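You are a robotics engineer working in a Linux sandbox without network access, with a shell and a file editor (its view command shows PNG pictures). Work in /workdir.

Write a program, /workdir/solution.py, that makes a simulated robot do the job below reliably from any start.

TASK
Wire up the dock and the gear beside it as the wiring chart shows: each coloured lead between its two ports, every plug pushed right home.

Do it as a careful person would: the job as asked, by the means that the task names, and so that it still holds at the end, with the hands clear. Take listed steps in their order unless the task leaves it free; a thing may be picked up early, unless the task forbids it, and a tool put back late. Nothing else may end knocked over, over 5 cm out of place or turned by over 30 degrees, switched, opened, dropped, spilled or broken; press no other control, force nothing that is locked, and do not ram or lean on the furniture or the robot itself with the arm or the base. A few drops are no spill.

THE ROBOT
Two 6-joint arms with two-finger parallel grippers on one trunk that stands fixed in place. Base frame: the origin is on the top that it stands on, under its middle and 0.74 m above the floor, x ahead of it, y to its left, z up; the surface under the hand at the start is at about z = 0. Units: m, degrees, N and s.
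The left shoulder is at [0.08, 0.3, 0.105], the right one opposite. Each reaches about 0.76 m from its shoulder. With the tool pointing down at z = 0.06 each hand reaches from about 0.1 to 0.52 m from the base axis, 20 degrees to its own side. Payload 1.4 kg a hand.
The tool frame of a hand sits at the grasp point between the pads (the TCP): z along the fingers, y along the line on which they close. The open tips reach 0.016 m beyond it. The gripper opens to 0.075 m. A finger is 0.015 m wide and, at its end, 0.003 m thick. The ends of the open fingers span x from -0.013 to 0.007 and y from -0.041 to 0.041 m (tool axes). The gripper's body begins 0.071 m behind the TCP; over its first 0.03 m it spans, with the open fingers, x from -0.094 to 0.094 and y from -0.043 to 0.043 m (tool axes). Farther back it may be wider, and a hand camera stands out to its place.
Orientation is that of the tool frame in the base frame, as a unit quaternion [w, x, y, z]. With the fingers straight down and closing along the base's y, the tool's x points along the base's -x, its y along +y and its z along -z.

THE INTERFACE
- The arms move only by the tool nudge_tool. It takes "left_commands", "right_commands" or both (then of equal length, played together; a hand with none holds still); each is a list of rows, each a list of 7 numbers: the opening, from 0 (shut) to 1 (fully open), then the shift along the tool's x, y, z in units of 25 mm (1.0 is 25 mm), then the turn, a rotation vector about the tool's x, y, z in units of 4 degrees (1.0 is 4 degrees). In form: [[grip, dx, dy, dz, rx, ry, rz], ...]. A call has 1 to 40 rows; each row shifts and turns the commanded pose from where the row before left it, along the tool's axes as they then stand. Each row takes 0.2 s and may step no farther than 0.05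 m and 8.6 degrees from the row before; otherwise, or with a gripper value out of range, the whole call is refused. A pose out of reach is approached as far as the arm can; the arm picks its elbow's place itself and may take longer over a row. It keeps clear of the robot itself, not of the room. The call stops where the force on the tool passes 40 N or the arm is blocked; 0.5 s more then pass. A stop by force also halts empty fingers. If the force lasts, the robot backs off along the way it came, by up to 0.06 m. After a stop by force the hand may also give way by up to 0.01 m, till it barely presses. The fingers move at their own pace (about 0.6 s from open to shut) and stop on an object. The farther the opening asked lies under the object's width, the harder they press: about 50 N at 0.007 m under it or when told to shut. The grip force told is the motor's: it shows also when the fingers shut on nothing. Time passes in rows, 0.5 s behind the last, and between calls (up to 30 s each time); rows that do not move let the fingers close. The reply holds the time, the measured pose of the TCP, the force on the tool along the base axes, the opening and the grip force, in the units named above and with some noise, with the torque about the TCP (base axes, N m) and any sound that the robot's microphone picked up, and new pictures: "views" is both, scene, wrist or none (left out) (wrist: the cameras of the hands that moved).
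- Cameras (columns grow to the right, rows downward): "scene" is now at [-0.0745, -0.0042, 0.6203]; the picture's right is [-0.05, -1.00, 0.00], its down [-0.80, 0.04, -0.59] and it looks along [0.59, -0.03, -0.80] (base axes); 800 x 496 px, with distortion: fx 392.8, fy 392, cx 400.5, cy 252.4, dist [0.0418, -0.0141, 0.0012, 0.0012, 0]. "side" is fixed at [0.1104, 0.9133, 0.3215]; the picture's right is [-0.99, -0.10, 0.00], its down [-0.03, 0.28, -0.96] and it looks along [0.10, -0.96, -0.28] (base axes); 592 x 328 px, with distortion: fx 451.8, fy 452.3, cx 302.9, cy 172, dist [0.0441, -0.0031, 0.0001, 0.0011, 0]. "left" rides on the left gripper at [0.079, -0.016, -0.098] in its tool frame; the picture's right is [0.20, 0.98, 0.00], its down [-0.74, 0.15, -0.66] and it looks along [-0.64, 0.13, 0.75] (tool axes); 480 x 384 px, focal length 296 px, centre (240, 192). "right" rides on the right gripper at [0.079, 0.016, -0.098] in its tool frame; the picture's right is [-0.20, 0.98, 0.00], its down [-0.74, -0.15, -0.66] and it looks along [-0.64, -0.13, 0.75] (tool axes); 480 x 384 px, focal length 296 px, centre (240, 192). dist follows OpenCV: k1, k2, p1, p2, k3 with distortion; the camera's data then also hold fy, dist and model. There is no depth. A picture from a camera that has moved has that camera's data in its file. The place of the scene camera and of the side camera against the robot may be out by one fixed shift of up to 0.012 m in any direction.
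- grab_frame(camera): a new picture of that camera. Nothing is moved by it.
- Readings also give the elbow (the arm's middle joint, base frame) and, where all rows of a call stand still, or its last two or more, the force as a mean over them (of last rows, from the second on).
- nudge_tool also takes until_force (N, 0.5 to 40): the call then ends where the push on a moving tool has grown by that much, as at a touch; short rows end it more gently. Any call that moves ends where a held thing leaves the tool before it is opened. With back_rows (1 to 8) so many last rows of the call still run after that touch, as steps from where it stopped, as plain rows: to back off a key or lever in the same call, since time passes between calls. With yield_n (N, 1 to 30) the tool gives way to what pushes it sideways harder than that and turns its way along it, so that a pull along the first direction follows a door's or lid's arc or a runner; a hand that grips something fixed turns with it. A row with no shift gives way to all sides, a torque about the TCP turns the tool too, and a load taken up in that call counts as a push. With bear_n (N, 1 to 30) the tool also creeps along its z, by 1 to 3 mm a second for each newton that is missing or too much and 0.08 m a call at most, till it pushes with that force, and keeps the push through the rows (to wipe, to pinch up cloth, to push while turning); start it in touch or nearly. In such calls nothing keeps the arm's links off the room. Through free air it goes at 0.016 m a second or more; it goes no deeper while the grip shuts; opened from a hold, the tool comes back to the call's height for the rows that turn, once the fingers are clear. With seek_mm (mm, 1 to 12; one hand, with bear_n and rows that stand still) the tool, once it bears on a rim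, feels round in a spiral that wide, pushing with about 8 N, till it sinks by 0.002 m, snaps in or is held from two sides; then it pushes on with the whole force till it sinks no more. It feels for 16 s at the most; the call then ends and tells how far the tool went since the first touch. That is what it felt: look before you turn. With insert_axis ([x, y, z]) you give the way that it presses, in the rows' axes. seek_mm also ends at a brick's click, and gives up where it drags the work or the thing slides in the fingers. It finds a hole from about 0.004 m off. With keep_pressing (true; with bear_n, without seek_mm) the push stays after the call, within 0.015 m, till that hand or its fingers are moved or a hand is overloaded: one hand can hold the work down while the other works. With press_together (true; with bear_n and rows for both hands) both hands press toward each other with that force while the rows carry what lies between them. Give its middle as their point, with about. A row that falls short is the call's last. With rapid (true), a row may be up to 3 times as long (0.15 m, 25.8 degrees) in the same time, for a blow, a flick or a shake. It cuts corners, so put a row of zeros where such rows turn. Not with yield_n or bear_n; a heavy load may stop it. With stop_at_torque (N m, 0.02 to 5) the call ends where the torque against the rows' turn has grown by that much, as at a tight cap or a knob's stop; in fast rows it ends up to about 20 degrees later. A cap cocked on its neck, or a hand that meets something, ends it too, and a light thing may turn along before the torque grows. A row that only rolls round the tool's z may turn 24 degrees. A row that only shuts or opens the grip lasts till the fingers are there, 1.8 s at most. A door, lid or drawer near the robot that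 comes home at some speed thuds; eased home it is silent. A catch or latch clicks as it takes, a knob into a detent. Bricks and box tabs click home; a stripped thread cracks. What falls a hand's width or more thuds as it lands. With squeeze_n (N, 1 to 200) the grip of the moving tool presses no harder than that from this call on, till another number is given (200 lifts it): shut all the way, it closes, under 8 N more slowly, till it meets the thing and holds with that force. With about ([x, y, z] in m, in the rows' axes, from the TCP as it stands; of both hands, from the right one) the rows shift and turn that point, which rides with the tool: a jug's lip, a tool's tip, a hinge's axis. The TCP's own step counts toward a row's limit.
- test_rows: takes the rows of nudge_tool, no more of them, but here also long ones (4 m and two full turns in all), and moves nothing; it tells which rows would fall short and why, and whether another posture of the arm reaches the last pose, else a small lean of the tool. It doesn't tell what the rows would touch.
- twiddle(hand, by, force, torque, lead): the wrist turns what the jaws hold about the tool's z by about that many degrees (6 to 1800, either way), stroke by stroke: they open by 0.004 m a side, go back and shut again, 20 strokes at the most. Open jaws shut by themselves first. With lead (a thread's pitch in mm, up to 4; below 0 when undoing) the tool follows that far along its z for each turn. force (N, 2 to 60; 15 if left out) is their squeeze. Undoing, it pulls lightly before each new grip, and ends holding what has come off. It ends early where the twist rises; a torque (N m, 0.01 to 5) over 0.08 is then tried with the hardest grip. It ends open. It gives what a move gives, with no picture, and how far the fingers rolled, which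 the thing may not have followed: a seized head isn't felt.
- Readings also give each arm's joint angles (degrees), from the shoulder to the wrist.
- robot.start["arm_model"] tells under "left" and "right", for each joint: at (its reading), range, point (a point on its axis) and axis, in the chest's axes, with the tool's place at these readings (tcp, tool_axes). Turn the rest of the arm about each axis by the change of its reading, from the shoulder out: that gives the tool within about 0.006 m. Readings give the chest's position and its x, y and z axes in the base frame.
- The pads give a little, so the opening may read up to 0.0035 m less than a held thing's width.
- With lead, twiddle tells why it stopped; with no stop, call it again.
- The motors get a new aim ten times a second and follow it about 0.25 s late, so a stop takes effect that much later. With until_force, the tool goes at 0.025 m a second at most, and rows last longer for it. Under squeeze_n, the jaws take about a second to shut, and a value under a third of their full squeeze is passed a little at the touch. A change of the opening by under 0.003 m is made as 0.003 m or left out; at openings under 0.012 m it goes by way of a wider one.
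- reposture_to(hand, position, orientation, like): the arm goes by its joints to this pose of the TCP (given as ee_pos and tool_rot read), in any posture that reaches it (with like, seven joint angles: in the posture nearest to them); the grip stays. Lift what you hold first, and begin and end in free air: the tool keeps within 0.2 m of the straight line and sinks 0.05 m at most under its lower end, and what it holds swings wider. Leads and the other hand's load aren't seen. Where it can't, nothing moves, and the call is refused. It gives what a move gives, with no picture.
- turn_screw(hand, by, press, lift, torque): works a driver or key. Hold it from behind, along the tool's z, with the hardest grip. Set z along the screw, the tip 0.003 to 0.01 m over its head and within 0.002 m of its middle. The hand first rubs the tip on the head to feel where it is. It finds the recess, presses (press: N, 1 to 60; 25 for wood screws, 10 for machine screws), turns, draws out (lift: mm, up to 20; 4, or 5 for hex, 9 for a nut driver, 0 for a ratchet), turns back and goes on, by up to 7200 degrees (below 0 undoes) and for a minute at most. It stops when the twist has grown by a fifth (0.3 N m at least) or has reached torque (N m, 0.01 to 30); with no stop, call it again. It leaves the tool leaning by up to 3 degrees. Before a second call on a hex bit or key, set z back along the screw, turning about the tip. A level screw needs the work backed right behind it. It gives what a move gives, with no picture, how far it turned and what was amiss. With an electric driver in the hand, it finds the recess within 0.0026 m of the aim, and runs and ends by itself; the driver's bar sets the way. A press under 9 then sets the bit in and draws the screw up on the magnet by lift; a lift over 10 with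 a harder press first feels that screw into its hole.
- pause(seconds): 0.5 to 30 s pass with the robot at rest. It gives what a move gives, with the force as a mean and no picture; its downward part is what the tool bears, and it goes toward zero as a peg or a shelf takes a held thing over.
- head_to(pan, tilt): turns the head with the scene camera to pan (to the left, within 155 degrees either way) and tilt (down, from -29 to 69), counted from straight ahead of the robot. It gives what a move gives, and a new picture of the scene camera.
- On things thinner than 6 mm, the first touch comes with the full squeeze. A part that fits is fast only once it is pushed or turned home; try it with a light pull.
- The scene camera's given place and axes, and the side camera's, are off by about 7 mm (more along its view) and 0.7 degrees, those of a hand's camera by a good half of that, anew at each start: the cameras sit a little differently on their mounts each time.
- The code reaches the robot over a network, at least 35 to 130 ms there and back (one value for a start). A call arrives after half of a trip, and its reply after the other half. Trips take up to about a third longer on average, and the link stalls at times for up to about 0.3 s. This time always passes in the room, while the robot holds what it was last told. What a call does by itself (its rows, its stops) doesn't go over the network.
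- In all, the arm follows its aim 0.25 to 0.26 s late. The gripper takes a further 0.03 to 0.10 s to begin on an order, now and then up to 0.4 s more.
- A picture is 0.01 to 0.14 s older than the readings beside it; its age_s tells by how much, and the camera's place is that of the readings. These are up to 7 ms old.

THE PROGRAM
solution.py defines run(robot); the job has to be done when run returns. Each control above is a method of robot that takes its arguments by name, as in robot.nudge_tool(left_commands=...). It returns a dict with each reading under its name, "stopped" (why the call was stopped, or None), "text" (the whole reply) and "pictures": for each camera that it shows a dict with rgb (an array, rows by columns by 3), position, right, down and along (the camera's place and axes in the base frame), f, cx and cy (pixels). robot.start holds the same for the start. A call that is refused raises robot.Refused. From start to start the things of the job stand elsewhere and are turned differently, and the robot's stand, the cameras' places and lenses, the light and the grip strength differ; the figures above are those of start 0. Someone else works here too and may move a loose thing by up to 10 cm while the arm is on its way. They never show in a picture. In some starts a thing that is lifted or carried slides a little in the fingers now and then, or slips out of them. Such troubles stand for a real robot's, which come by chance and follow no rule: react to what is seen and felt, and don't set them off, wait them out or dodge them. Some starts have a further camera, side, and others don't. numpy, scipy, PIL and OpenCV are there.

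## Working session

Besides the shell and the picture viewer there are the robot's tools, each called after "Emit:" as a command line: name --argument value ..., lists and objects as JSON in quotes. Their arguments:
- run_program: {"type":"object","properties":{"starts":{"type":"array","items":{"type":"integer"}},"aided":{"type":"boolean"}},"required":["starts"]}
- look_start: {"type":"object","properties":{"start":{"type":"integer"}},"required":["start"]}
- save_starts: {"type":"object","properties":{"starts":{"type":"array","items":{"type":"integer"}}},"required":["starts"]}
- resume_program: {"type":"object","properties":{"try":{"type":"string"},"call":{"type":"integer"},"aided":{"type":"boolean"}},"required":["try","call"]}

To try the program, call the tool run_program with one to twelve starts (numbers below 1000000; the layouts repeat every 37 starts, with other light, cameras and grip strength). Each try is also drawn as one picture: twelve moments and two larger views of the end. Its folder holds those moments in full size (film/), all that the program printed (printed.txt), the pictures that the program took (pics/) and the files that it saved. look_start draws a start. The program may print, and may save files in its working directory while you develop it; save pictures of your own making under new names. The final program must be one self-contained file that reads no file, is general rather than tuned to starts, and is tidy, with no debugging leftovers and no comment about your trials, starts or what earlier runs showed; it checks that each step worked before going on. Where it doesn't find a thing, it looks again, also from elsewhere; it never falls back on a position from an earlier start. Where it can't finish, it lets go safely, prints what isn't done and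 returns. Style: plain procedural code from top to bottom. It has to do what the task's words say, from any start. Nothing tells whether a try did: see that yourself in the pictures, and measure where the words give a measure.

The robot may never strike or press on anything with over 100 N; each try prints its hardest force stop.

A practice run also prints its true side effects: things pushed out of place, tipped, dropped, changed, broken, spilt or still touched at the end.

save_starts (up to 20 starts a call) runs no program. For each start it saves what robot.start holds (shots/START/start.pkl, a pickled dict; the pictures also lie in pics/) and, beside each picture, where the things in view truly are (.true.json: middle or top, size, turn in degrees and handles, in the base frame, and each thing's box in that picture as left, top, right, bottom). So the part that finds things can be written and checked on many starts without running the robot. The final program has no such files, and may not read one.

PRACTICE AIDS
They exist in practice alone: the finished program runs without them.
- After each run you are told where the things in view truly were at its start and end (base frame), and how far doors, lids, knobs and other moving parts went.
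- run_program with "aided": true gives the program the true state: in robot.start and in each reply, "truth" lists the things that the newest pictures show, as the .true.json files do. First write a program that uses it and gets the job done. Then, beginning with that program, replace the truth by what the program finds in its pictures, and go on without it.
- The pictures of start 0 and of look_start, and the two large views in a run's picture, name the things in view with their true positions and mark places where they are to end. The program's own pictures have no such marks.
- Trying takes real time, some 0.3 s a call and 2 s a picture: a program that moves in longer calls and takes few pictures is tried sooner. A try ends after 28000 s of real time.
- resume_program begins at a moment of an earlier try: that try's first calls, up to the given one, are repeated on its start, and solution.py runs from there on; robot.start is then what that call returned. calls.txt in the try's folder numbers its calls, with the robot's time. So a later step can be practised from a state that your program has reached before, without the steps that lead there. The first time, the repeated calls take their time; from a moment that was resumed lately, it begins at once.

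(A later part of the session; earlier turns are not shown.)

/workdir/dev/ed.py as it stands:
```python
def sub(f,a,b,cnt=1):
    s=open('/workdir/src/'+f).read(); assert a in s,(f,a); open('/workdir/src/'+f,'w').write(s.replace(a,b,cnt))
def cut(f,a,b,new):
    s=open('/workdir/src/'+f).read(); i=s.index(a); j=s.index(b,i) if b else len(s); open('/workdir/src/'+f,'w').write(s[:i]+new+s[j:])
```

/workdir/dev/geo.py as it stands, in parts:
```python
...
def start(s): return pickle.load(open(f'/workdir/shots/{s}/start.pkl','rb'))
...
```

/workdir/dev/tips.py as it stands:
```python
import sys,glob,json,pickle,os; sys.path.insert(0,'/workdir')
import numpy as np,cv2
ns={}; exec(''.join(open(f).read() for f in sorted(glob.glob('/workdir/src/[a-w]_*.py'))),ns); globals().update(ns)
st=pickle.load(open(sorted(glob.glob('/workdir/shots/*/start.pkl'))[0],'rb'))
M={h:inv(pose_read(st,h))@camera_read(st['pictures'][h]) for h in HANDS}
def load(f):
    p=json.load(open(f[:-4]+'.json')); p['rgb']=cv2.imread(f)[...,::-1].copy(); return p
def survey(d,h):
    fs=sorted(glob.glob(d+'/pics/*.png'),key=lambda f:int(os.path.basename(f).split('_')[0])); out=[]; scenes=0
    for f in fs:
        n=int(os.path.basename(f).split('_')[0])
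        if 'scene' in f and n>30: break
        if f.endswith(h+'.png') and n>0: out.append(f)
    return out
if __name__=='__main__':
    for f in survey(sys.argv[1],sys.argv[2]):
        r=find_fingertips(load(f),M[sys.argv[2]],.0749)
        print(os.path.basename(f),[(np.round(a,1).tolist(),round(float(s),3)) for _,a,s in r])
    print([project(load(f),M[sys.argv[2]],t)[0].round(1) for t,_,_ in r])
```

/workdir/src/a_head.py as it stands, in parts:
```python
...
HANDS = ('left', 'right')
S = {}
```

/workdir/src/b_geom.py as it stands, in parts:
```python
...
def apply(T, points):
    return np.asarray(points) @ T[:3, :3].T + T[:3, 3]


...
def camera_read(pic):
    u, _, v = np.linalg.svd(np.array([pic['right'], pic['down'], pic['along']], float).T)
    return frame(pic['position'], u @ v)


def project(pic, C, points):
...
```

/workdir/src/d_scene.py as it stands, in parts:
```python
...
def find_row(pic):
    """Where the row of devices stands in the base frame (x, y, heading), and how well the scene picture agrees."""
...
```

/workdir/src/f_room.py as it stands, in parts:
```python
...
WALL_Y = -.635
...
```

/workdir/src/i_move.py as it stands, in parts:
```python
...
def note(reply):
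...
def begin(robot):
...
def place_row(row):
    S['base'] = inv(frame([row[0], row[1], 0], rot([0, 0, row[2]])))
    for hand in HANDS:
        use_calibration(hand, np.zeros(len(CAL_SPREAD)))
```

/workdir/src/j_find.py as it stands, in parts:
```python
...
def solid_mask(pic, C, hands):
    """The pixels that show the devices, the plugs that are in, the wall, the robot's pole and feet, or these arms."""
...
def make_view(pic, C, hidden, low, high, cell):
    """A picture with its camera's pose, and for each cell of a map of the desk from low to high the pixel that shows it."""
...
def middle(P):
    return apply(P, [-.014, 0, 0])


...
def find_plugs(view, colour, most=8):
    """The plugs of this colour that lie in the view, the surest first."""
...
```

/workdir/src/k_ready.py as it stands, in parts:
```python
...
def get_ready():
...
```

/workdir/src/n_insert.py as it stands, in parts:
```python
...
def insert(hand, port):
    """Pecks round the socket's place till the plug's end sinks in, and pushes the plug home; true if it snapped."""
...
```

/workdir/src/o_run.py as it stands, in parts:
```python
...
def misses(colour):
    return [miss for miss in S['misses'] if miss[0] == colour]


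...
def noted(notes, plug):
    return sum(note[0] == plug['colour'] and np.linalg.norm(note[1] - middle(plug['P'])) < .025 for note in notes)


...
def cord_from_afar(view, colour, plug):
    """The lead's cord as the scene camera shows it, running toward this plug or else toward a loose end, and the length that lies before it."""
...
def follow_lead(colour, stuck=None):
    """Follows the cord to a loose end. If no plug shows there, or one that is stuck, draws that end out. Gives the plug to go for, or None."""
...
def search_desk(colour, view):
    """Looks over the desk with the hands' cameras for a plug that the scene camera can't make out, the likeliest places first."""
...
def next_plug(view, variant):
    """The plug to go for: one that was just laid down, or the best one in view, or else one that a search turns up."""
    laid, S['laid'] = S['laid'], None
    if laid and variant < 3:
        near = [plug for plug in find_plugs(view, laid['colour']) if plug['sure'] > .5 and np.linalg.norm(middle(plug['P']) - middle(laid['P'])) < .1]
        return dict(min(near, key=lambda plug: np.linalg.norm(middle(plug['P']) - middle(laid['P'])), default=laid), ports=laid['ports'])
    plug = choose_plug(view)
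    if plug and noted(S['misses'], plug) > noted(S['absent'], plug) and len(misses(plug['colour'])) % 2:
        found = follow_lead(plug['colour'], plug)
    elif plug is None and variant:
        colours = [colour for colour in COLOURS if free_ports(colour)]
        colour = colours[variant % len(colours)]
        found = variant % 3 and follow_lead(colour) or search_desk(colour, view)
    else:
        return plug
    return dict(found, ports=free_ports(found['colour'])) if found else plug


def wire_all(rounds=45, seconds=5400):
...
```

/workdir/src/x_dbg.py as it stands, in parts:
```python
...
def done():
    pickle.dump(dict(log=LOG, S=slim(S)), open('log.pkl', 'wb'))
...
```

```bash
cd /workdir; rm -f v/a.png v/b.png; awk '$2>1000 && $2<1010' runs/075_start266/calls.txt | head -2; python3 - <<'E'
import glob,os,cv2,numpy as np
fs=sorted(glob.glob('runs/075_start266/pics/*.png'),key=lambda f:int(os.path.basename(f).split('_')[0]))
sc=[f for f in fs if 'scene' in f]
print([os.path.basename(f).split('_')[0] for f in sc])
sel=sc[16:32]
ims=[]
for f in sel:
    im=cv2.imread(f)[100:400,330:730].copy(); cv2.putText(im,os.path.basename(f)[:-10],(5,20),0,.7,(255,255,255),2); ims.append(im)
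cv2.imwrite('v/a.png',np.vstack([np.hstack(ims[i:i+4]) for i in range(0,16,4)]))
E
cat src/j_find.py
```

```text
864 1002.3 s nudge_tool
865 1003.0 s reposture_to
['000', '008', '009', '088', '197', '231', '308', '375', '380', '449', '458', '546', '625', '658', '691', '760', '792', '839', '886', '887', '913', '922', '927', '952', '961', '966', '992', '999', '1112', '1115', '1141', '1146', '1168', '1286', '1291', '1321', '1326', '1352', '1454', '1459', '1485', '1488', '1515', '1628', '1631', '1659', '1664', '1692', '1766', '1771', '1801', '1806', '1833', '1997', '2002', '2030', '2033', '2056', '2153', '2156', '2183', '2188', '2213', '2309', '2314', '2342', '2347', '2372']


# ---------------------------------------------------------------- finding the loose plugs

def solid_mask(pic, C, hands):
    """The pixels that show the devices, the plugs that are in, the wall, the robot's pole and feet, or these arms."""
    plugged = [[-.04, PORTS[n][3] - .009, .022, 0, PORTS[n][3] + .009, .038] for n in S['home']]
    mask, outlines = np.zeros(pic['rgb'].shape[:2], np.uint8), []
    for box in np.r_[BOXES[:8].clip([-1, -1, 0] * 2), np.reshape(plugged, (-1, 6))]:
        for share in np.arange(4) / 4:
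            low, size = box[:3], box[3:] - box[:3]
            corners = low + ((CORNERS + 1) / [2, 8, 2] + [0, share, 0]) * np.minimum(size, [.15, 1, 1])
            if ((corners - C[:3, 3]) @ C[:3, 2]).min() > .01:
                outlines.append(project(pic, C, corners))
    balls = [(c, r - .008) for c, r in zip(*fixed_balls())]
    for hand in hands:
        balls += [(c, max(r - .01, .012)) for c, r in zip(*arm_balls(hand, S['q'][hand], opening(hand)))]
    for side in (-.3, .3):
        plate = apply(S['base'], CORNERS * [.045, .11, 0] + [.06, side, 0])
        if ((plate - C[:3, 3]) @ C[:3, 2]).min() > .01:
            outlines.append(project(pic, C, plate))
    for centre, radius in balls:
        if (centre - C[:3, 3]) @ C[:3, 2] > radius + .02:
            outlines.append(project(pic, C, centre + radius * GLOBE))
    for points in outlines:
        cv2.fillConvexPoly(mask, cv2.convexHull(np.int32(np.clip(points, -4000, 4000))), 1)
    return mask > 0


def on_desk(points):
    return (points[..., 0] < .005) | (points[..., 1] > DEVICES['speaker'][0]) | (points[..., 1] < DEVICES['power unit'][1])


def make_view(pic, C, hidden, low, high, cell):
    """A picture with its camera's pose, and for each cell of a map of the desk from low to high the pixel that shows it."""
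    xs, ys = np.arange(low[0], high[0], cell), np.arange(low[1], high[1], cell)
    points = np.dstack([*np.meshgrid(xs, ys, indexing='ij'), np.full((len(xs), len(ys)), .006)])
    pixels = np.float32(project(pic, C, points).reshape(len(xs), len(ys), 2))
    pixels[((points - C[:3, 3]) @ C[:3, 2] < .03) | (points[..., 1] < WALL_Y)] = -9
    return dict(pic=pic, C=C, hidden=hidden, low=np.array(low), cell=cell, pixels=pixels,
                seen=cv2.remap(np.float32(~hidden), pixels, None, cv2.INTER_NEAREST) * on_desk(points))


def desk_map(view, colour):
    return cv2.remap(colour_maps(view['pic'])[colour], view['pixels'], None, cv2.INTER_LINEAR)


def plug_template(size, angle, smear, cell, half):
    """Weights that reward the colour on a plug that lies at this angle, and punish it around the plug."""
    length, width, height = size[:3]
    ends = np.array([[1, 1], [1, -1], [-1, 1], [-1, -1]])

    def drawn(*parts):
        mask = np.zeros((2 * half + 1,) * 2, np.uint8)
        for points, high in parts:
            points = np.array(points) @ about(2, angle)[:2, :2].T
            points = np.r_[points + smear * high / 2, points - smear * high / 2][:, ::-1] / cell + half
            cv2.fillConvexPoly(mask, cv2.convexHull(np.int32(points * 16)), 1, cv2.LINE_8, 4)
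        return mask
    rear = -length / 2
    body = drawn((ends * [length / 2 - .002, width / 2 - .002], height * .8))
    relief = drawn(([[rear, .003], [rear, -.003], [rear - .01, .0012], [rear - .01, -.0012]], .004)) & ~body
    ring = drawn((ends * [length / 2 + .008, width / 2 + .005], height)) & ~drawn(
        (ends * [length / 2 + .001, width / 2 + .0005], height), (ends * [.01, .005] + [rear - .008, 0], .008))
    front = drawn((ends * [.004, .004] + [length / 2 + .006, 0], 0)) & ring
    return np.float32(.75 * body / body.sum() + .25 * relief / max(relief.sum(), 1) - .8 * ring / ring.sum() - .2 * front / max(front.sum(), 1))


def lying(place, angle, size, roll=0):
    """The pose of a plug that lies on the desk with the middle of its body at this place."""
    height = ROUNDING + np.abs(about(0, roll)[2, 1:]) @ (np.array(size[1:3]) / 2 - ROUNDING)
    return frame([place[0], place[1], height], about(2, angle) @ about(0, roll)) @ frame([size[0] / 2, 0, 0])


def roll_of(P):
    return np.degrees(np.arctan2(P[2, 1], P[2, 2]))


def middle(P):
    return apply(P, [-.014, 0, 0])


def trace_cord(view, colour, P, steps=20):
    """Points along the cord from the plug on, 8 mm apart, and how clearly a thin line of its colour shows at each."""
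    shown, at, angle, points, marks = colour_maps(view['pic'])[colour], apply(P, [-.038, 0, 0])[:2], np.radians(heading(-P[:, 0])), [], []
    for _ in range(steps):
        angles = angle + np.radians(np.arange(-40, 41, 5))
        ways = np.c_[np.cos(angles), np.sin(angles)]
        spots = at + ways[:, None, None] * np.array([.004, .008, .012, .016])[:, None, None] + (ways @ [[0, 1], [-1, 0]])[:, None, None] * np.c_[[0, -.007, .007]]
        pixels = project(view['pic'], view['C'], np.insert(spots, 2, .003, axis=3))
        seen = cv2.remap(shown, np.float32(pixels)[None], None, cv2.INTER_LINEAR).reshape(len(angles), 4, 3).mean(1)
        ridge = seen[:, 0] - .5 * seen[:, 1:].mean(1) - .5 * seen[:, 1:].max(1)
        best = np.argmax(ridge - .25 * (angles - angle) ** 2)
        at, angle = at + .008 * ways[best], angles[best]
        points.append(at)
        marks.append(ridge[best])
    return np.array(points), np.array(marks)


def find_plugs(view, colour, most=8):
    """The plugs of this colour that lie in the view, the surest first."""
    size, cell, C = plug_size(colour), view['cell'], view['C']
    half, reach = round(.036 / cell), round(.008 / cell)
    shown = np.pad(desk_map(view, colour), half + reach)
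    blobs, found = cv2.GaussianBlur(shown, (0, 0), .004 / cell), []
    blobs = (blobs - np.maximum(0, 2 * cv2.GaussianBlur(shown, (0, 0), .014 / cell) - .7))[half + reach:-half - reach, half + reach:-half - reach]
    blobs *= view['seen']
    hidden = view['hidden'] | (cv2.blur(np.max([colour_maps(view['pic'])[c] for c in COLOURS if c not in (colour, 'black')], 0), (3, 3)) > .5)
    for _ in range(most):
        _, peak, _, (j, i) = cv2.minMaxLoc(blobs)
        if peak < .35:
            break
        cv2.circle(blobs, (j, i), round(.014 / cell), 0, -1)
        place = view['low'] + np.array([i, j]) * cell
        smear, best = (place - C[:2, 3]) / (C[2, 3] - .006), (-1,)
        for angle in range(0, 360, 15):
            scores = cv2.matchTemplate(shown[i:i + 2 * (half + reach) + 1, j:j + 2 * (half + reach) + 1], plug_template(size, angle, smear, cell, half), cv2.TM_CCORR)
            _, score, _, at = cv2.minMaxLoc(scores)
            best = max(best, (score, angle, at))
        if best[0] > .35:
            P = lying(place + (np.array(best[2][::-1]) - reach) * cell, best[1], size)
            fit = fit_plug(view['pic'], C, colour, P, (.005, .005, 0, 0, 0, .2), hidden)
            if fit and on_desk(fit['P'][:3, 3]):
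                cord, marks = trace_cord(view, colour, fit['P'])
                sure = best[0] - 1.5 * fit['miss'] + .4 * min(marks[:6].mean(), .6) - .5 * max(0, .8 - fit['share'])
                found.append(dict(colour=colour, P=fit['P'], sure=sure, cord=cord, marks=marks, view=view, hidden=hidden))
    found = sorted([plug for plug in found if plug['sure'] > .35], key=lambda plug: -plug['sure'])
    return [plug for n, plug in enumerate(found) if all(np.linalg.norm(middle(plug['P']) - middle(other['P'])) > .014 for other in found[:n])]


def rolled_pose(plug, held):
    """How a plug lies that its twisted cord may have rolled, given the wrong width that a grip on it has read."""
    view, P, size = plug['view'], plug['P'], plug_size(plug['colour'])
    edgewise, poses = abs(held + .001 - size[2]) < .001, [(np.inf, P)]
    for roll in (0, 30, -30, 45) + (-45, 60, -60) * (size[1] > size[2]) + (90,) * int(edgewise):
        fit = fit_plug(view['pic'], view['C'], plug['colour'], lying(middle(P), heading(P[:, 0]), size, roll), (.005, .005, 0, 0, 0, .2), plug['hidden'])
        poses += [(fit['miss'] * (1 if roll else 1.2 if edgewise else .85), fit['P'])] if fit else []
    return min(poses, key=lambda pose: pose[0])[1]


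def covered(view, points, colours):
    """How surely each of these places shows a lead of one of the colours."""
    pixels = project(view['pic'], view['C'], points)
    return np.max([sample(colour_maps(view['pic'])[colour], pixels) for colour in colours], 0) * ~sample(view['hidden'], pixels)


def crossings(plug):
    """How far behind the body's front other leads lie on the plug or on the first part of its cord, as a list of distances."""
    P, size = plug['P'], plug_size(plug['colour'])
    backs, others = np.arange(-size[3], .1, .0005), [colour for colour in COLOURS if colour != plug['colour']]
    spine = np.r_[apply(P, [[size[3], 0, 0], [-size[0] - RELIEF[0], 0, 0]])[:, :2], plug['cord']]
    marks = np.r_[-size[3], size[0] + RELIEF[0] + .008 * np.arange(len(spine) - 1)]
    heights = np.interp(backs, [-size[3], 0, size[0], size[0] + RELIEF[0], .06], [.009, size[2], size[2], .008, .004])
    points = np.c_[np.interp(backs, marks, spine[:, 0]), np.interp(backs, marks, spine[:, 1]), heights]
    over_tip = covered(plug['view'], points, [colour for colour in others if colour != 'black'])
    on_top = np.where(backs < .002, over_tip, covered(plug['view'], points, others)) > .6
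    return backs[1:-1][on_top[2:] & on_top[1:-1] & on_top[:-2]]


def crowding(plug):
    """The area, in square millimetres, of cords and other plugs that lie where the fingers come down beside the plug."""
    view, P, size = plug['view'], plug['P'], plug_size(plug['colour'])
    points = apply(P, [(x, side * (size[1] / 2 + y), .003 - size[2] / 2) for x in np.arange(-.028, -.006, .001)
                       for y in np.arange(.001, .009, .001) for side in (1, -1)])
    body, relief, scale = plug_distances(view['pic'], view['C'], P, size, project(view['pic'], view['C'], points))
    outside = np.minimum(body, relief) > .002 * scale + 1
    others = covered(view, points, [colour for colour in COLOURS if colour not in (plug['colour'], 'black')])
    return int((np.maximum(others, covered(view, points, [plug['colour'], 'black']) * outside) > .65).sum())


def read_chart(pic, C):
    """The two ports of each colour, from the twelve wires that leave the chart's drawing of the devices; None if they aren't clearly seen."""
    ys, readings = np.arange(.21, -.31, -.001), []
    for z in np.arange(.175, .235, .003):
        pixels = project(pic, C, np.c_[np.full(len(ys), .19 + .3 * (z - .1)), ys, np.full(len(ys), z)])
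        line = cv2.blur(cv2.remap(pic['rgb'], np.float32(pixels)[None], None, cv2.INTER_LINEAR).astype(np.float32), (3, 1))
        ink = 1 - line[0] / (cv2.morphologyEx(line, cv2.MORPH_CLOSE, np.ones((1, 19)))[0] + 1)
        depth = ink.max(1)
        wires = np.flatnonzero((depth == cv2.dilate(depth[None], np.ones((1, 15)))[0]) & (depth > .22))
        wires = wires[(np.diff(wires, prepend=3) > 7) & (wires < len(ys) - 10)]
        for first in range(len(wires) - len(PORTS) + 1):
            unlike = cdist(ink[wires[first:first + len(PORTS)]], np.repeat(INKS, 2, 0), 'cosine')
            ports, ends = linear_sum_assignment(unlike)
            pairs = np.sort(np.argsort(ends).reshape(-1, 2)).tolist()
            if unlike[ports, ends].max() < .04 and all(PORTS[a][2] == PORTS[b][2] for a, b in pairs):
                readings.append(pairs)
    best = max(readings, key=readings.count, default=None)
    return dict(zip(COLOURS, best)) if readings.count(best) >= max(3, .7 * len(readings)) else None
```

View /workdir/v/a.png

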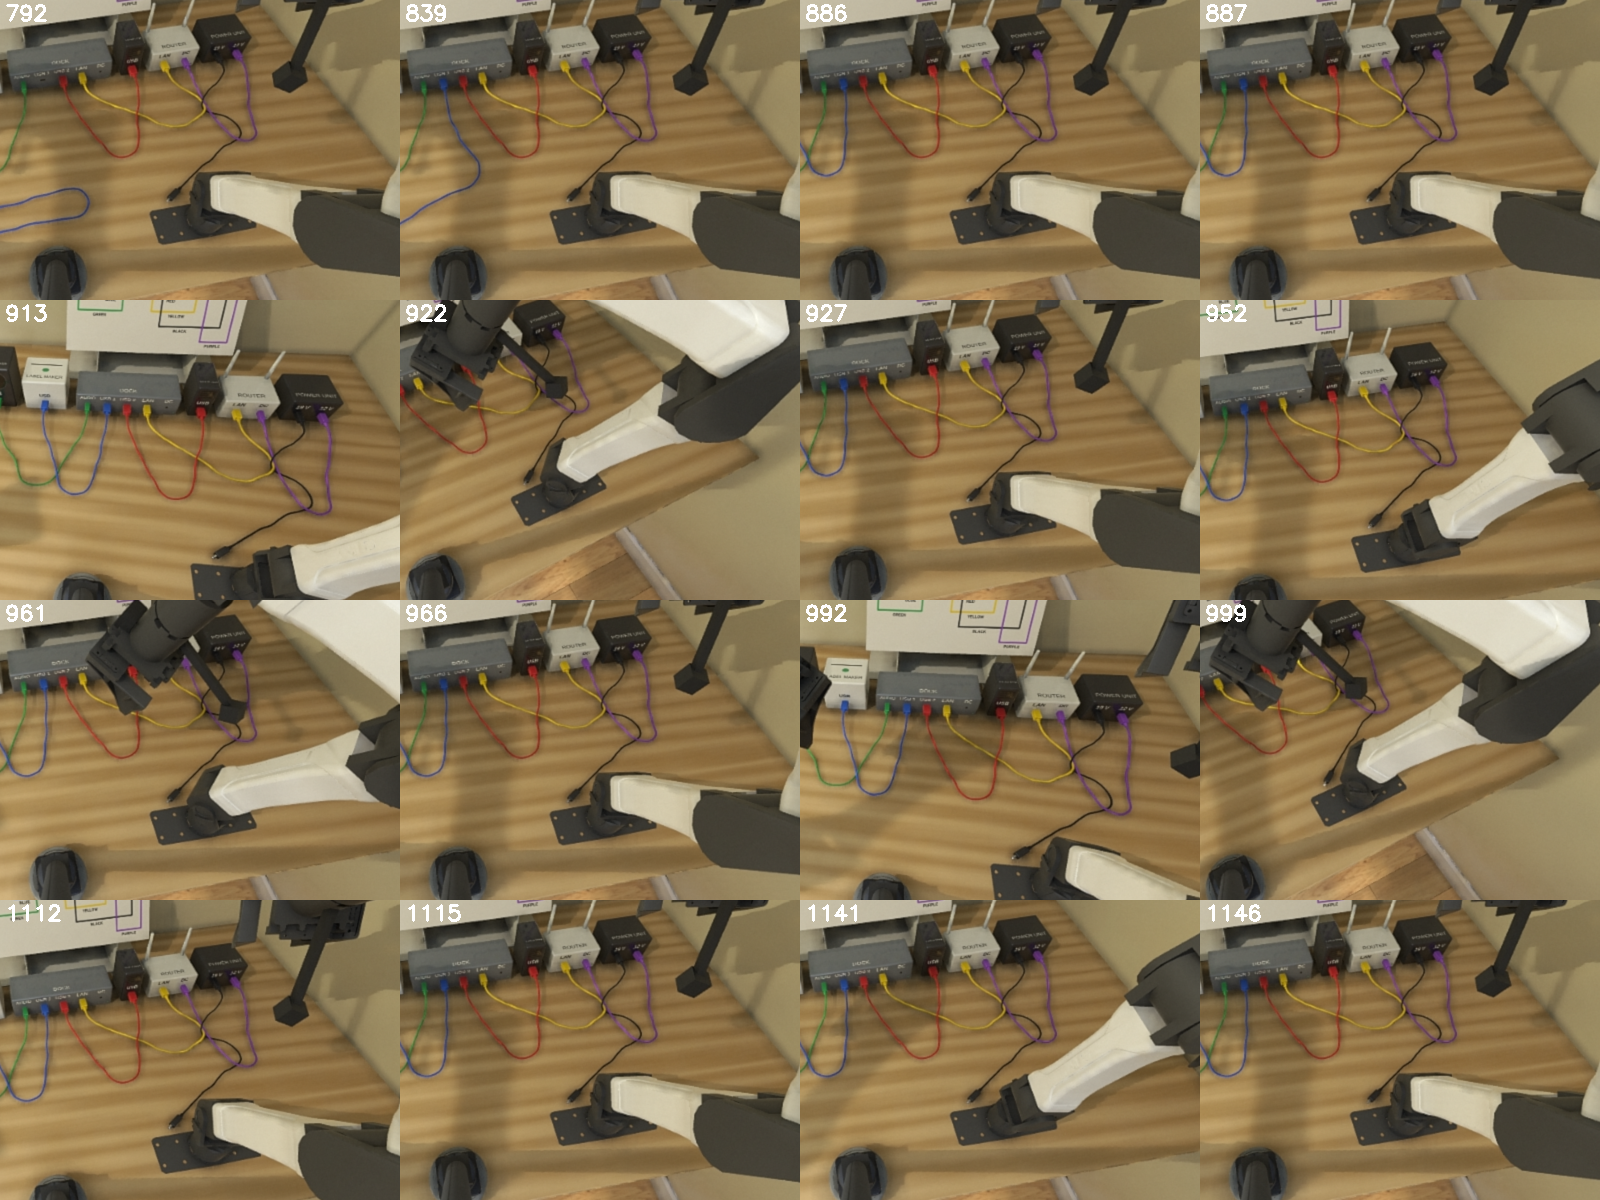

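Emit:
save_starts --starts '[266]'

```text
shots/266: start.pkl, pics/000_scene.true.json, pics/000_right.true.json, pics/000_left.true.json, pics/000_side.true.json
```

```bash
cd /workdir; rm -f v/a.png; cat > dev/q20.py <<'E'
import sys; sys.path.insert(0,'/workdir/dev')
from tips import *
np.set_printoptions(precision=3,suppress=True,linewidth=200)
class R: start=pickle.load(open('shots/266/start.pkl','rb'))
begin(R); place_row(find_row(S['pic']['scene'])[0])
S['wiring']=dict(green=[0,2],blue=[1,3],red=[4,7],yellow=[5,8],black=[6,10],purple=[9,11])
S['home']=set(range(12))-{6}; S['misses'],S['absent']=[],[]
for h in HANDS: S['q'][h]=np.radians([-15,-32,80,80,90,0])
def scene(n,run='runs/075_start266'):
    pic=load(f'{run}/pics/{n:03d}_scene.png'); C=S['base']@camera_read(pic)
    return make_view(pic,C,solid_mask(pic,C,HANDS),(S['base'][0,3]+.04,WALL_Y),(.1,.65),.002)
if __name__=='__main__':
    print('true',apply(S['base'],[.118,-.261,.007]))
    ims=[]
    for n in (887,927,992,1115):
        view=scene(n); pic=view['pic']; im=pic['rgb'][...,::-1].copy(); im[view['hidden']]=im[view['hidden']]//2+np.uint8([0,0,100])
        im=cv2.resize(im,None,fx=2,fy=2)
        print(n,[(middle(p['P']),round(p['sure'],2)) for p in find_plugs(view,'black')])
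        far,b=cord_from_afar(view,'black',None); print(len(far))
        for p in project(pic,view['C'],np.insert(far,2,.003,axis=1)): cv2.circle(im,np.int32(p*2+.5),2,(0,255,0),-1)
        ims.append(im[200:800,660:1460])
    cv2.imwrite('v/a.png',np.vstack([np.hstack(ims[:2]),np.hstack(ims[2:])]))
E
python3 dev/q20.py; sed -n 40,91p src/f_room.py; cat src/l_plan.py
```

```text
true [-0.361 -0.164  0.007]
887 [(array([-0.36 , -0.173,  0.006]), np.float64(0.86))]
24
927 [(array([-0.36 , -0.173,  0.006]), np.float64(0.86))]
24
992 [(array([-0.358, -0.173,  0.006]), np.float64(0.8))]
24
1115 [(array([-0.36 , -0.172,  0.006]), np.float64(0.81))]
24
    """Balls that cover the other arm and the robot's fixed parts."""
    other = HANDS[hand == 'left']
    (centres, radii), (fixed, sizes) = arm_balls(other, S['q'][other], .075), fixed_balls()
    keep = (radii > 0) | (np.arange(len(radii)) % 5 == 0)
    return np.r_[centres[keep], fixed], np.r_[radii[keep] + .02, sizes + np.r_[np.zeros(9), 0, .025, 0, .025]]


def clearance(hand, q, width, floor=0., others=None, loaded=True):
    """How far the arm is from the devices, the room, the plugs that are in, the rest of the robot, and the given floor."""
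    centres, radii = arm_balls(hand, q, width, loaded)
    plugged = [[-.055, PORTS[n][3] - .009, -1, 0, PORTS[n][3] + .009, .038] for n in S['home']]
    boxes = np.r_[BOXES, np.reshape(plugged, (-1, 6))]
    out = np.maximum(boxes[:, :3] - centres[:, None], centres[:, None] - boxes[:, 3:])
    room = (np.linalg.norm(np.maximum(out, 0), axis=2) + np.minimum(out.max(2), 0)).min(1)
    room = np.minimum(room, np.minimum(centres[:, 2] - floor, centres[:, 0] - S['base'][0, 3] + .21))
    balls, sizes = robot_balls(hand) if others is None else others
    body = (cdist(centres[:-4], np.r_[balls, centres[-3:]]) - np.r_[sizes, radii[-3:] - .025]).min(1)
    return min((room - radii).min(), (body - radii[:-4])[:-2].min())


def way_clearance(hand, a, b, width, floor, least):
    """True if the arm keeps the least clearance on its way from the joints a to b."""
    others, count = robot_balls(hand), int(np.abs(b - a) @ [.5, .5, .4, .2, .2, .1] / .015) + 2
    shares = sorted(np.linspace(0, 1, count)[1:], key=lambda s: s * 4.7 % 1)
    return all(clearance(hand, a + (b - a) * s, width, floor, others) > least for s in shares)


def find_way(hand, a, b, width):
    """Joint readings that lead from a to b with the fingers above the leads, or None."""
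    floor = .012
    least = min(.012, clearance(hand, a, width, floor) - .002, clearance(hand, b, width, floor) - .002)

    def raised(q, back, up):
        return joints_for(hand, shifted(tool_at(hand, q), -back, 0, up), q, 0)

    def ways():
        yield [b]
        lifts = ((0, .03), (.04, .02), (.04, .06), (0, .1), (.08, .12))
        for lift in lifts:
            yield [raised((a + b) / 2, *lift), b]
            yield [raised(a, *lift), raised(b, *lift), b]
            yield [raised(a, *lift), raised((a + b) / 2, lift[0] * 2, lift[1] * 1.5), raised(b, *lift), b]
        for share in () if hand in S['load'] else (.5, .2, .8, 0, 1):
            for lean in (0, -20, 15):
                middle = np.r_[a[0] + (b[0] - a[0]) * share, np.radians([lean, 95 - .75 * lean, 80, 90, 0])]
                yield [middle, b]
                for lift in lifts[1:4]:
                    yield [raised(a, *lift), middle, raised(b, *lift), b]
    for way in ways():
        if all(q is not None for q in way) and all(way_clearance(hand, p, q, width, floor, least) for p, q in zip([a] + way, way)):
            return way
    return None


# ---------------------------------------------------------------- planning grips

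GRIPS = ((45, .027), (47, .032), (38, .027), (30, .027))  # the tool's tilt, and how far its TCP lies behind the body's front
CORD = (.028, .004, .004, 0)
CORD_LENGTH = .44


def reachable(hand, T, width, least=.003):
    """The joints for this pose if the arm is clear of things there, or None."""
    q = joints_for(hand, T)
    return q if q is not None and clearance(hand, q, width, -least - .005, loaded=False) > least and robot_allows(hand, q) else None


def grip_pose(P, width, back, tilt, roll=0., turn=0., above=.0012):
    """The tool's pose around a lying plug, opened to this width, with its lowest fingertip just above the desk."""
    lean = about(2, heading(P[:, 0]) + turn) @ about(0, roll)
    R, tips, axis = lean @ tool_rot(0, tilt), FINGER[0] + [0, width / 2, 0], apply(P, [-back, 0, 0])
    lowest = (np.r_[tips, tips * [1, -1, 1]] @ R[2]).min()
    return frame(axis + lean[:, 2] * (above - lowest - axis[2]) / lean[2, 2], R)


def gripped(T, P):
    """Where the tool that shut at T holds a plug that lay at P: midway between the fingers and square to them."""
    L = inv(T) @ P
    ahead, across = L[:3, 0] * [1, 0, 1] / np.hypot(L[0, 0], L[2, 0]), [0, np.sign(L[1, 1]), 0]
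    return frame(L[:3, 3] * [1, 0, 1], np.c_[ahead, across, np.cross(ahead, across)])


def over(T, height=.03):
    """The pose from which the tool comes down to T, in the plane between its fingers."""
    up = np.array([0, 0, 1]) - T[2, 1] * T[:3, 1]
    return shifted(T, *up * height)


def can_grip(hand, T, width, least=.003):
    return all(reachable(hand, pose, width, least) is not None for pose in (T, over(T)))


def port_pose(port, x=0., y=0., z=0.):
    return frame([x, PORTS[port][3] + y, PORT_Z + z])


def can_insert(hand, port, load, width, least=.003):
    return all(reachable(hand, port_pose(port, x, 0, z) @ inv(load), width, least) is not None for x, z in ((0, 0), (-.04, .01)))


def usual_loads(port):
    """How each of the grips holds a plug for this port."""
    size = PLUGS[PORTS[port][2]]
    P = lying((0, 0), 0, size)
    return [gripped(grip_pose(P, size[1] + .011, back, tilt), P) for tilt, back in GRIPS]


def serves(hand, port):
    return any(can_insert(hand, port, load, PLUGS[PORTS[port][2]][1] + .005, .0035) for load in usual_loads(port))


def free_ports(colour):
    return [port for port in S['wiring'][colour] if port not in S['home']]


def direct_plans(plug, P, hands=HANDS):
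    """The grips with which one hand can take the plug from the desk straight into a port, the nearest hand and port first."""
    size, roll = plug_size(plug['colour']), roll_of(P)

    def stretch(hand, port):
        shoulder = S['arm'][hand]['points'][0]
        return abs(PORTS[port][3] - shoulder[1]) + .3 * np.linalg.norm(P[:3, 3] - shoulder) + .3 * abs(PORTS[port][3] - P[1, 3])
    for hand, port in sorted([(hand, port) for hand in hands for port in plug['ports']], key=lambda pair: stretch(*pair)):
        for tilt, back in GRIPS if abs(roll) < 50 else ():
            width = size[1] + .011
            T = grip_pose(P, size[1] + .004 if abs(roll) > 1 else width, back, tilt, .8 * roll)
            if joints_for(hand, T) is not None and can_insert(hand, port, gripped(T, P), size[1] + .005, .0035) and can_grip(hand, T, width):
                yield dict(hand=hand, port=port, T=T, width=width)
                break


def lifting_grips(hand, P, size, above=.0012):
    """The grips from above with which the hand can take a plug or a cord, the plainest first."""
    options = [(abs(roll) + abs(tilt - 5) / 3 + (.011 - spare) * 2000, spare, roll, tilt, turn) for spare in (.011, .007) for turn in (0, 180)
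               for roll in (0, 12, -12, 23, -23, 33, -33) for tilt in (5, 25, -20) if abs(roll) < 30 or size[1] < .015]
    for _, spare, roll, tilt, turn in sorted(options):
        width = size[1] * np.cos(np.radians(roll)) + size[2] * abs(np.sin(np.radians(roll))) / 2 + spare
        back = .014 + .008 * np.sin(np.radians(tilt)) * np.cos(np.radians(turn))
        T = grip_pose(P, size[1], back, tilt, roll, turn, max(min(above, .0012), above - size[1] * abs(np.sin(np.radians(roll)))))
        if can_grip(hand, T, width, .0015):
            yield T, width


def steps_needed(hand, plug, P):
    """0 if the hand can plug it in straight from the pose P, 1 if after a change of grip, 2 if it can only move it, else 3."""
    if any(direct_plans(plug, P, [hand])):
        return 0
    grips = list(islice(lifting_grips(hand, P, plug_size(plug['colour'])), 8))
    ahead = any(T[:3, 1] @ P[:3, 1] > 0 for T, _ in grips) and any(serves(hand, port) for port in plug['ports'])
    return 1 if ahead else 2 if grips else 3
```

View /workdir/v/a.png

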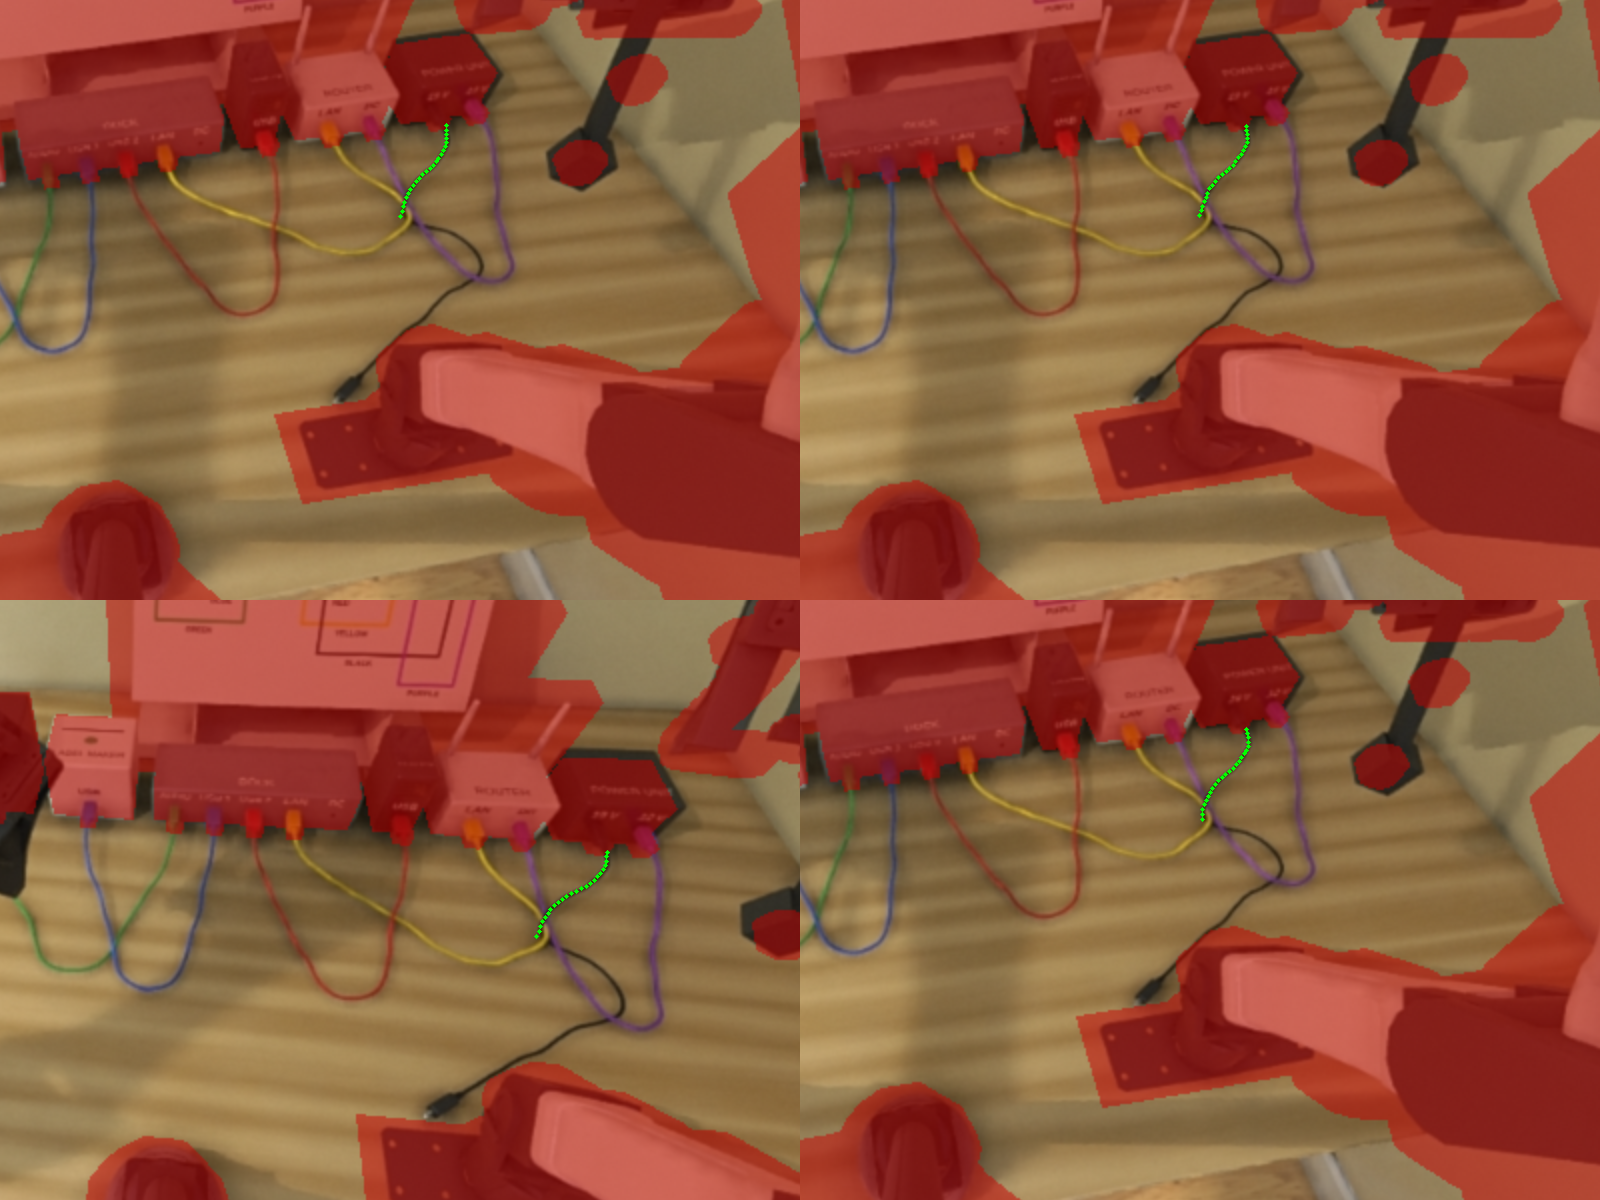

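```bash
cd /workdir; rm -f v/a.png; python3 - <<'E'
import glob,os,cv2,numpy as np,json
fs=sorted(glob.glob('runs/075_start266/pics/*.png'),key=lambda f:int(os.path.basename(f).split('_')[0]))
num=lambda f:int(os.path.basename(f).split('_')[0])
print([os.path.basename(f)[:-4] for f in fs if 180<num(f)<480])
sel=[f for f in fs if 'scene' not in f and 886<num(f)<1000][:30]
ims=[]
for f in sel:
    im=cv2.resize(cv2.imread(f)[:290],None,fx=.55,fy=.55,interpolation=cv2.INTER_AREA); cv2.putText(im,os.path.basename(f)[:-4],(5,15),0,.5,(255,255,255),1); ims.append(im)
ims+= [ims[0]*0]*(-len(ims)%6)
cv2.imwrite('v/a.png',np.vstack([np.hstack(ims[i:i+6]) for i in range(0,len(ims),6)]))
E
```

```text
['194_right', '197_scene', '198_right', '204_right', '208_right', '213_right', '228_right', '231_scene', '249_right', '280_right', '283_right', '290_right', '305_right', '308_scene', '310_right', '369_right', '375_scene', '380_scene', '382_right', '442_right', '444_right', '449_scene', '452_left', '453_left', '458_scene', '459_right', '474_right', '477_right']
```

View /workdir/v/a.png

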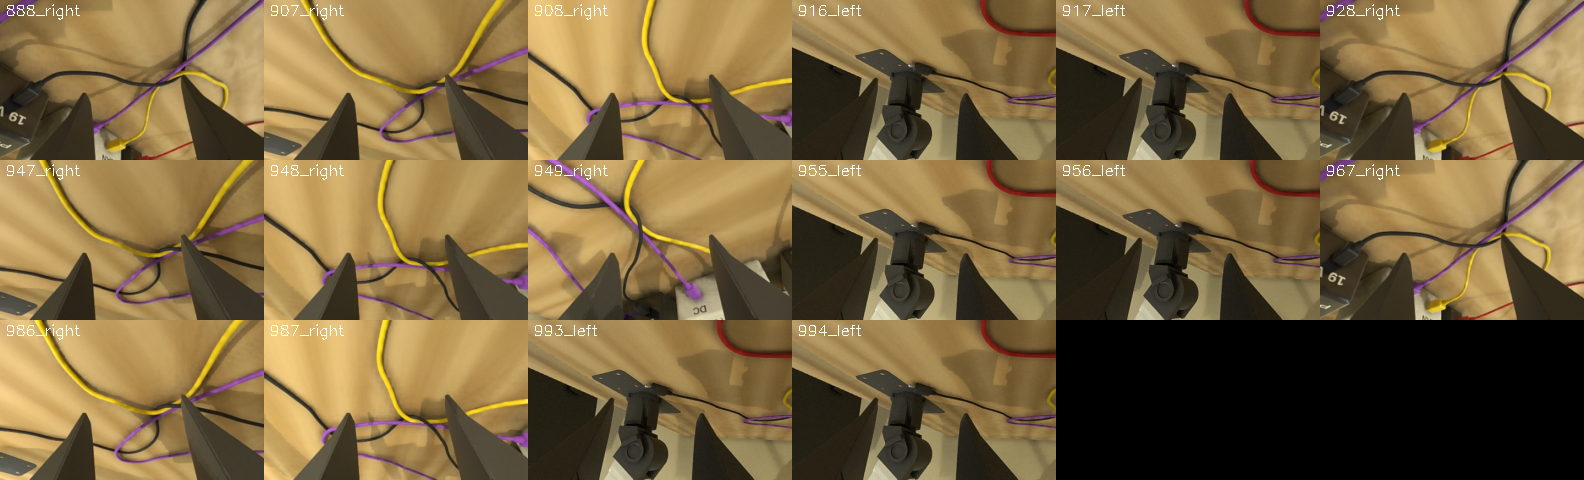

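```bash
cd /workdir; python3 - <<'E'
exec(open('/workdir/dev/ed.py').read())
sub('o_run.py','''    """The plug to go for: one that was just laid down, or the best one in view, or else one that a search turns up."""''',
'''    """The plug to go for: one that was just laid down, or the best one in view, or else one that a search turns up.
    A plug that can't be taken, or that shows only from afar, is sought by way of its cord."""''')
sub('o_run.py','''    if plug and noted(S['misses'], plug) > noted(S['absent'], plug) and len(misses(plug['colour'])) % 2:
''','''    stuck = plug and noted(S['misses'], plug) > (plug['sure'] > .7 and noted(S['absent'], plug) > 1 or noted(S['absent'], plug))
    if stuck and len(misses(plug['colour'])) % 2:
''')
sub('o_run.py','''        found = variant % 3 and follow_lead(colour) or search_desk(colour, view)
''','''        afar = next((plug for plug in find_plugs(view, colour) if plug['sure'] > .55 and variant % 3 == 1), None)
        found = variant % 3 and follow_lead(colour, afar) or search_desk(colour, view)
''')
sub('o_run.py','''    stuck = plug and noted(S['misses'], plug) > (plug['sure'] > .7 and noted(S['absent'], plug) > 1 or noted(S['absent'], plug))
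''','''    stuck = plug and (noted(S['misses'], plug) > noted(S['absent'], plug) or plug['sure'] > .7 and noted(S['absent'], plug))
''')
E
cat > src/t10.py <<'E'
def run(robot):
    class R: start=pickle.load(open('/workdir/shots/266/start.pkl','rb'))
    begin(R); S['robot']=robot; note(robot.start); S['aim']=dict(S['q'])
    S['home']=set(range(12))-{6}; S['snapped']=set(S['home'])
    try:
        say(get_ready(), S['wiring'])
        wire_all(10); print(S['home'])
    finally: done()
E
./mk t10.py; sed -n 880,888p runs/075_start266/calls.txt; grep -n "def next_plug" -A24 src/o_run.py
```

```text
880 1037.9 s nudge_tool
881 1038.8 s nudge_tool
882 1040.6 s nudge_tool
883 1042.0 s nudge_tool
884 1042.7 s nudge_tool
885 1043.7 s nudge_tool
886 1045.4 s nudge_tool
887 1046.3 s nudge_tool
888 1048.1 s nudge_tool
187:def next_plug(view, variant):
188-    """The plug to go for: one that was just laid down, or the best one in view, or else one that a search turns up.
189-    A plug that can't be taken, or that shows only from afar, is sought by way of its cord."""
190-    laid, S['laid'] = S['laid'], None
191-    if laid and variant < 3:
192-        near = [plug for plug in find_plugs(view, laid['colour']) if plug['sure'] > .5 and np.linalg.norm(middle(plug['P']) - middle(laid['P'])) < .1]
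193-        return dict(min(near, key=lambda plug: np.linalg.norm(middle(plug['P']) - middle(laid['P'])), default=laid), ports=laid['ports'])
194-    plug = choose_plug(view)
195-    stuck = plug and (noted(S['misses'], plug) > noted(S['absent'], plug) or plug['sure'] > .7 and noted(S['absent'], plug))
196-    if stuck and len(misses(plug['colour'])) % 2:
197-        found = follow_lead(plug['colour'], plug)
198-    elif plug is None and variant:
199-        colours = [colour for colour in COLOURS if free_ports(colour)]
200-        colour = colours[variant % len(colours)]
201-        afar = next((plug for plug in find_plugs(view, colour) if plug['sure'] > .55 and variant % 3 == 1), None)
202-        found = variant % 3 and follow_lead(colour, afar) or search_desk(colour, view)
203-    else:
204-        return plug
205-    return dict(found, ports=free_ports(found['colour'])) if found else plug
206-
207-
208-def wire_all(rounds=45, seconds=5400):
209-    S['misses'], S['absent'], S['laid'], variant = [], [], None, 0
210-    for _ in range(rounds):
211-        view = desk_view(variant)
```

Emit:
resume_program --try "runs/075_start266" --call 884

```text
start 266: the program ran to its end; ended at 1984 s after 777 calls; force stops 1, the hardest at 40 N; side effects: none; picture: runs/077_start266/film.png
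truly, at the start (base frame, m): green lead middle [0.418, 0.015, 0.003]; green plug middle [0.381, 0.16, 0.006], turned 4.0 degrees; green plug middle [0.434, 0.156, 0.006], turned 4.0 degrees; blue lead middle [0.137, 0.02, 0.003]; blue plug middle [0.102, 0.163, 0.006], turned 4.0 degrees; blue plug middle [0.154, 0.158, 0.006], turned 4.0 degrees; red lead middle [0.279, -0.169, 0.003]; red plug middle [0.329, -0.031, 0.006], turned -30.0 degrees; red plug middle [0.37, -0.064, 0.006], turned -30.0 degrees; yellow lead middle [0.277, -0.283, 0.005]; yellow plug middle [0.237, -0.141, 0.007], turned 5.0 degrees; yellow plug middle [0.29, -0.142, 0.007], turned 6.0 degrees; black lead middle [0.234, -0.369, 0.003]; black plug middle [0.136, -0.258, 0.007], turned 33.0 degrees; black plug middle [0.185, -0.241, 0.007], turned 29.0 degrees; purple lead middle [0.425, -0.46, 0.003]
truly, at the end (base frame, m): green lead middle [0.327, 0.126, 0.012]; green plug middle [0.458, 0.245, 0.03], turned -90.0 degrees; green plug middle [0.458, 0.015, 0.03], turned -90.0 degrees; blue lead middle [0.32, 0.038, 0.013]; blue plug middle [0.456, 0.125, 0.03], turned -90.0 degrees; blue plug middle [0.455, -0.035, 0.03], turned -90.0 degrees; red lead middle [0.322, -0.182, 0.012]; red plug middle [0.455, -0.085, 0.03], turned -90.0 degrees; red plug middle [0.455, -0.267, 0.03], turned -90.0 degrees; yellow lead middle [0.347, -0.294, 0.014]; yellow plug middle [0.457, -0.135, 0.03], turned -89.0 degrees; yellow plug middle [0.457, -0.352, 0.03], turned -89.0 degrees; black lead middle [0.265, -0.417, 0.009]; black plug middle [0.107, -0.268, 0.007], turned 25.0 degrees; black plug middle [0.456, -0.495, 0.03], turned -92.0 degrees; purple lead middle [0.319, -0.47, 0.012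]
{0, 1, 2, 3, 4, 5, 7, 8, 9, 10, 11}
```

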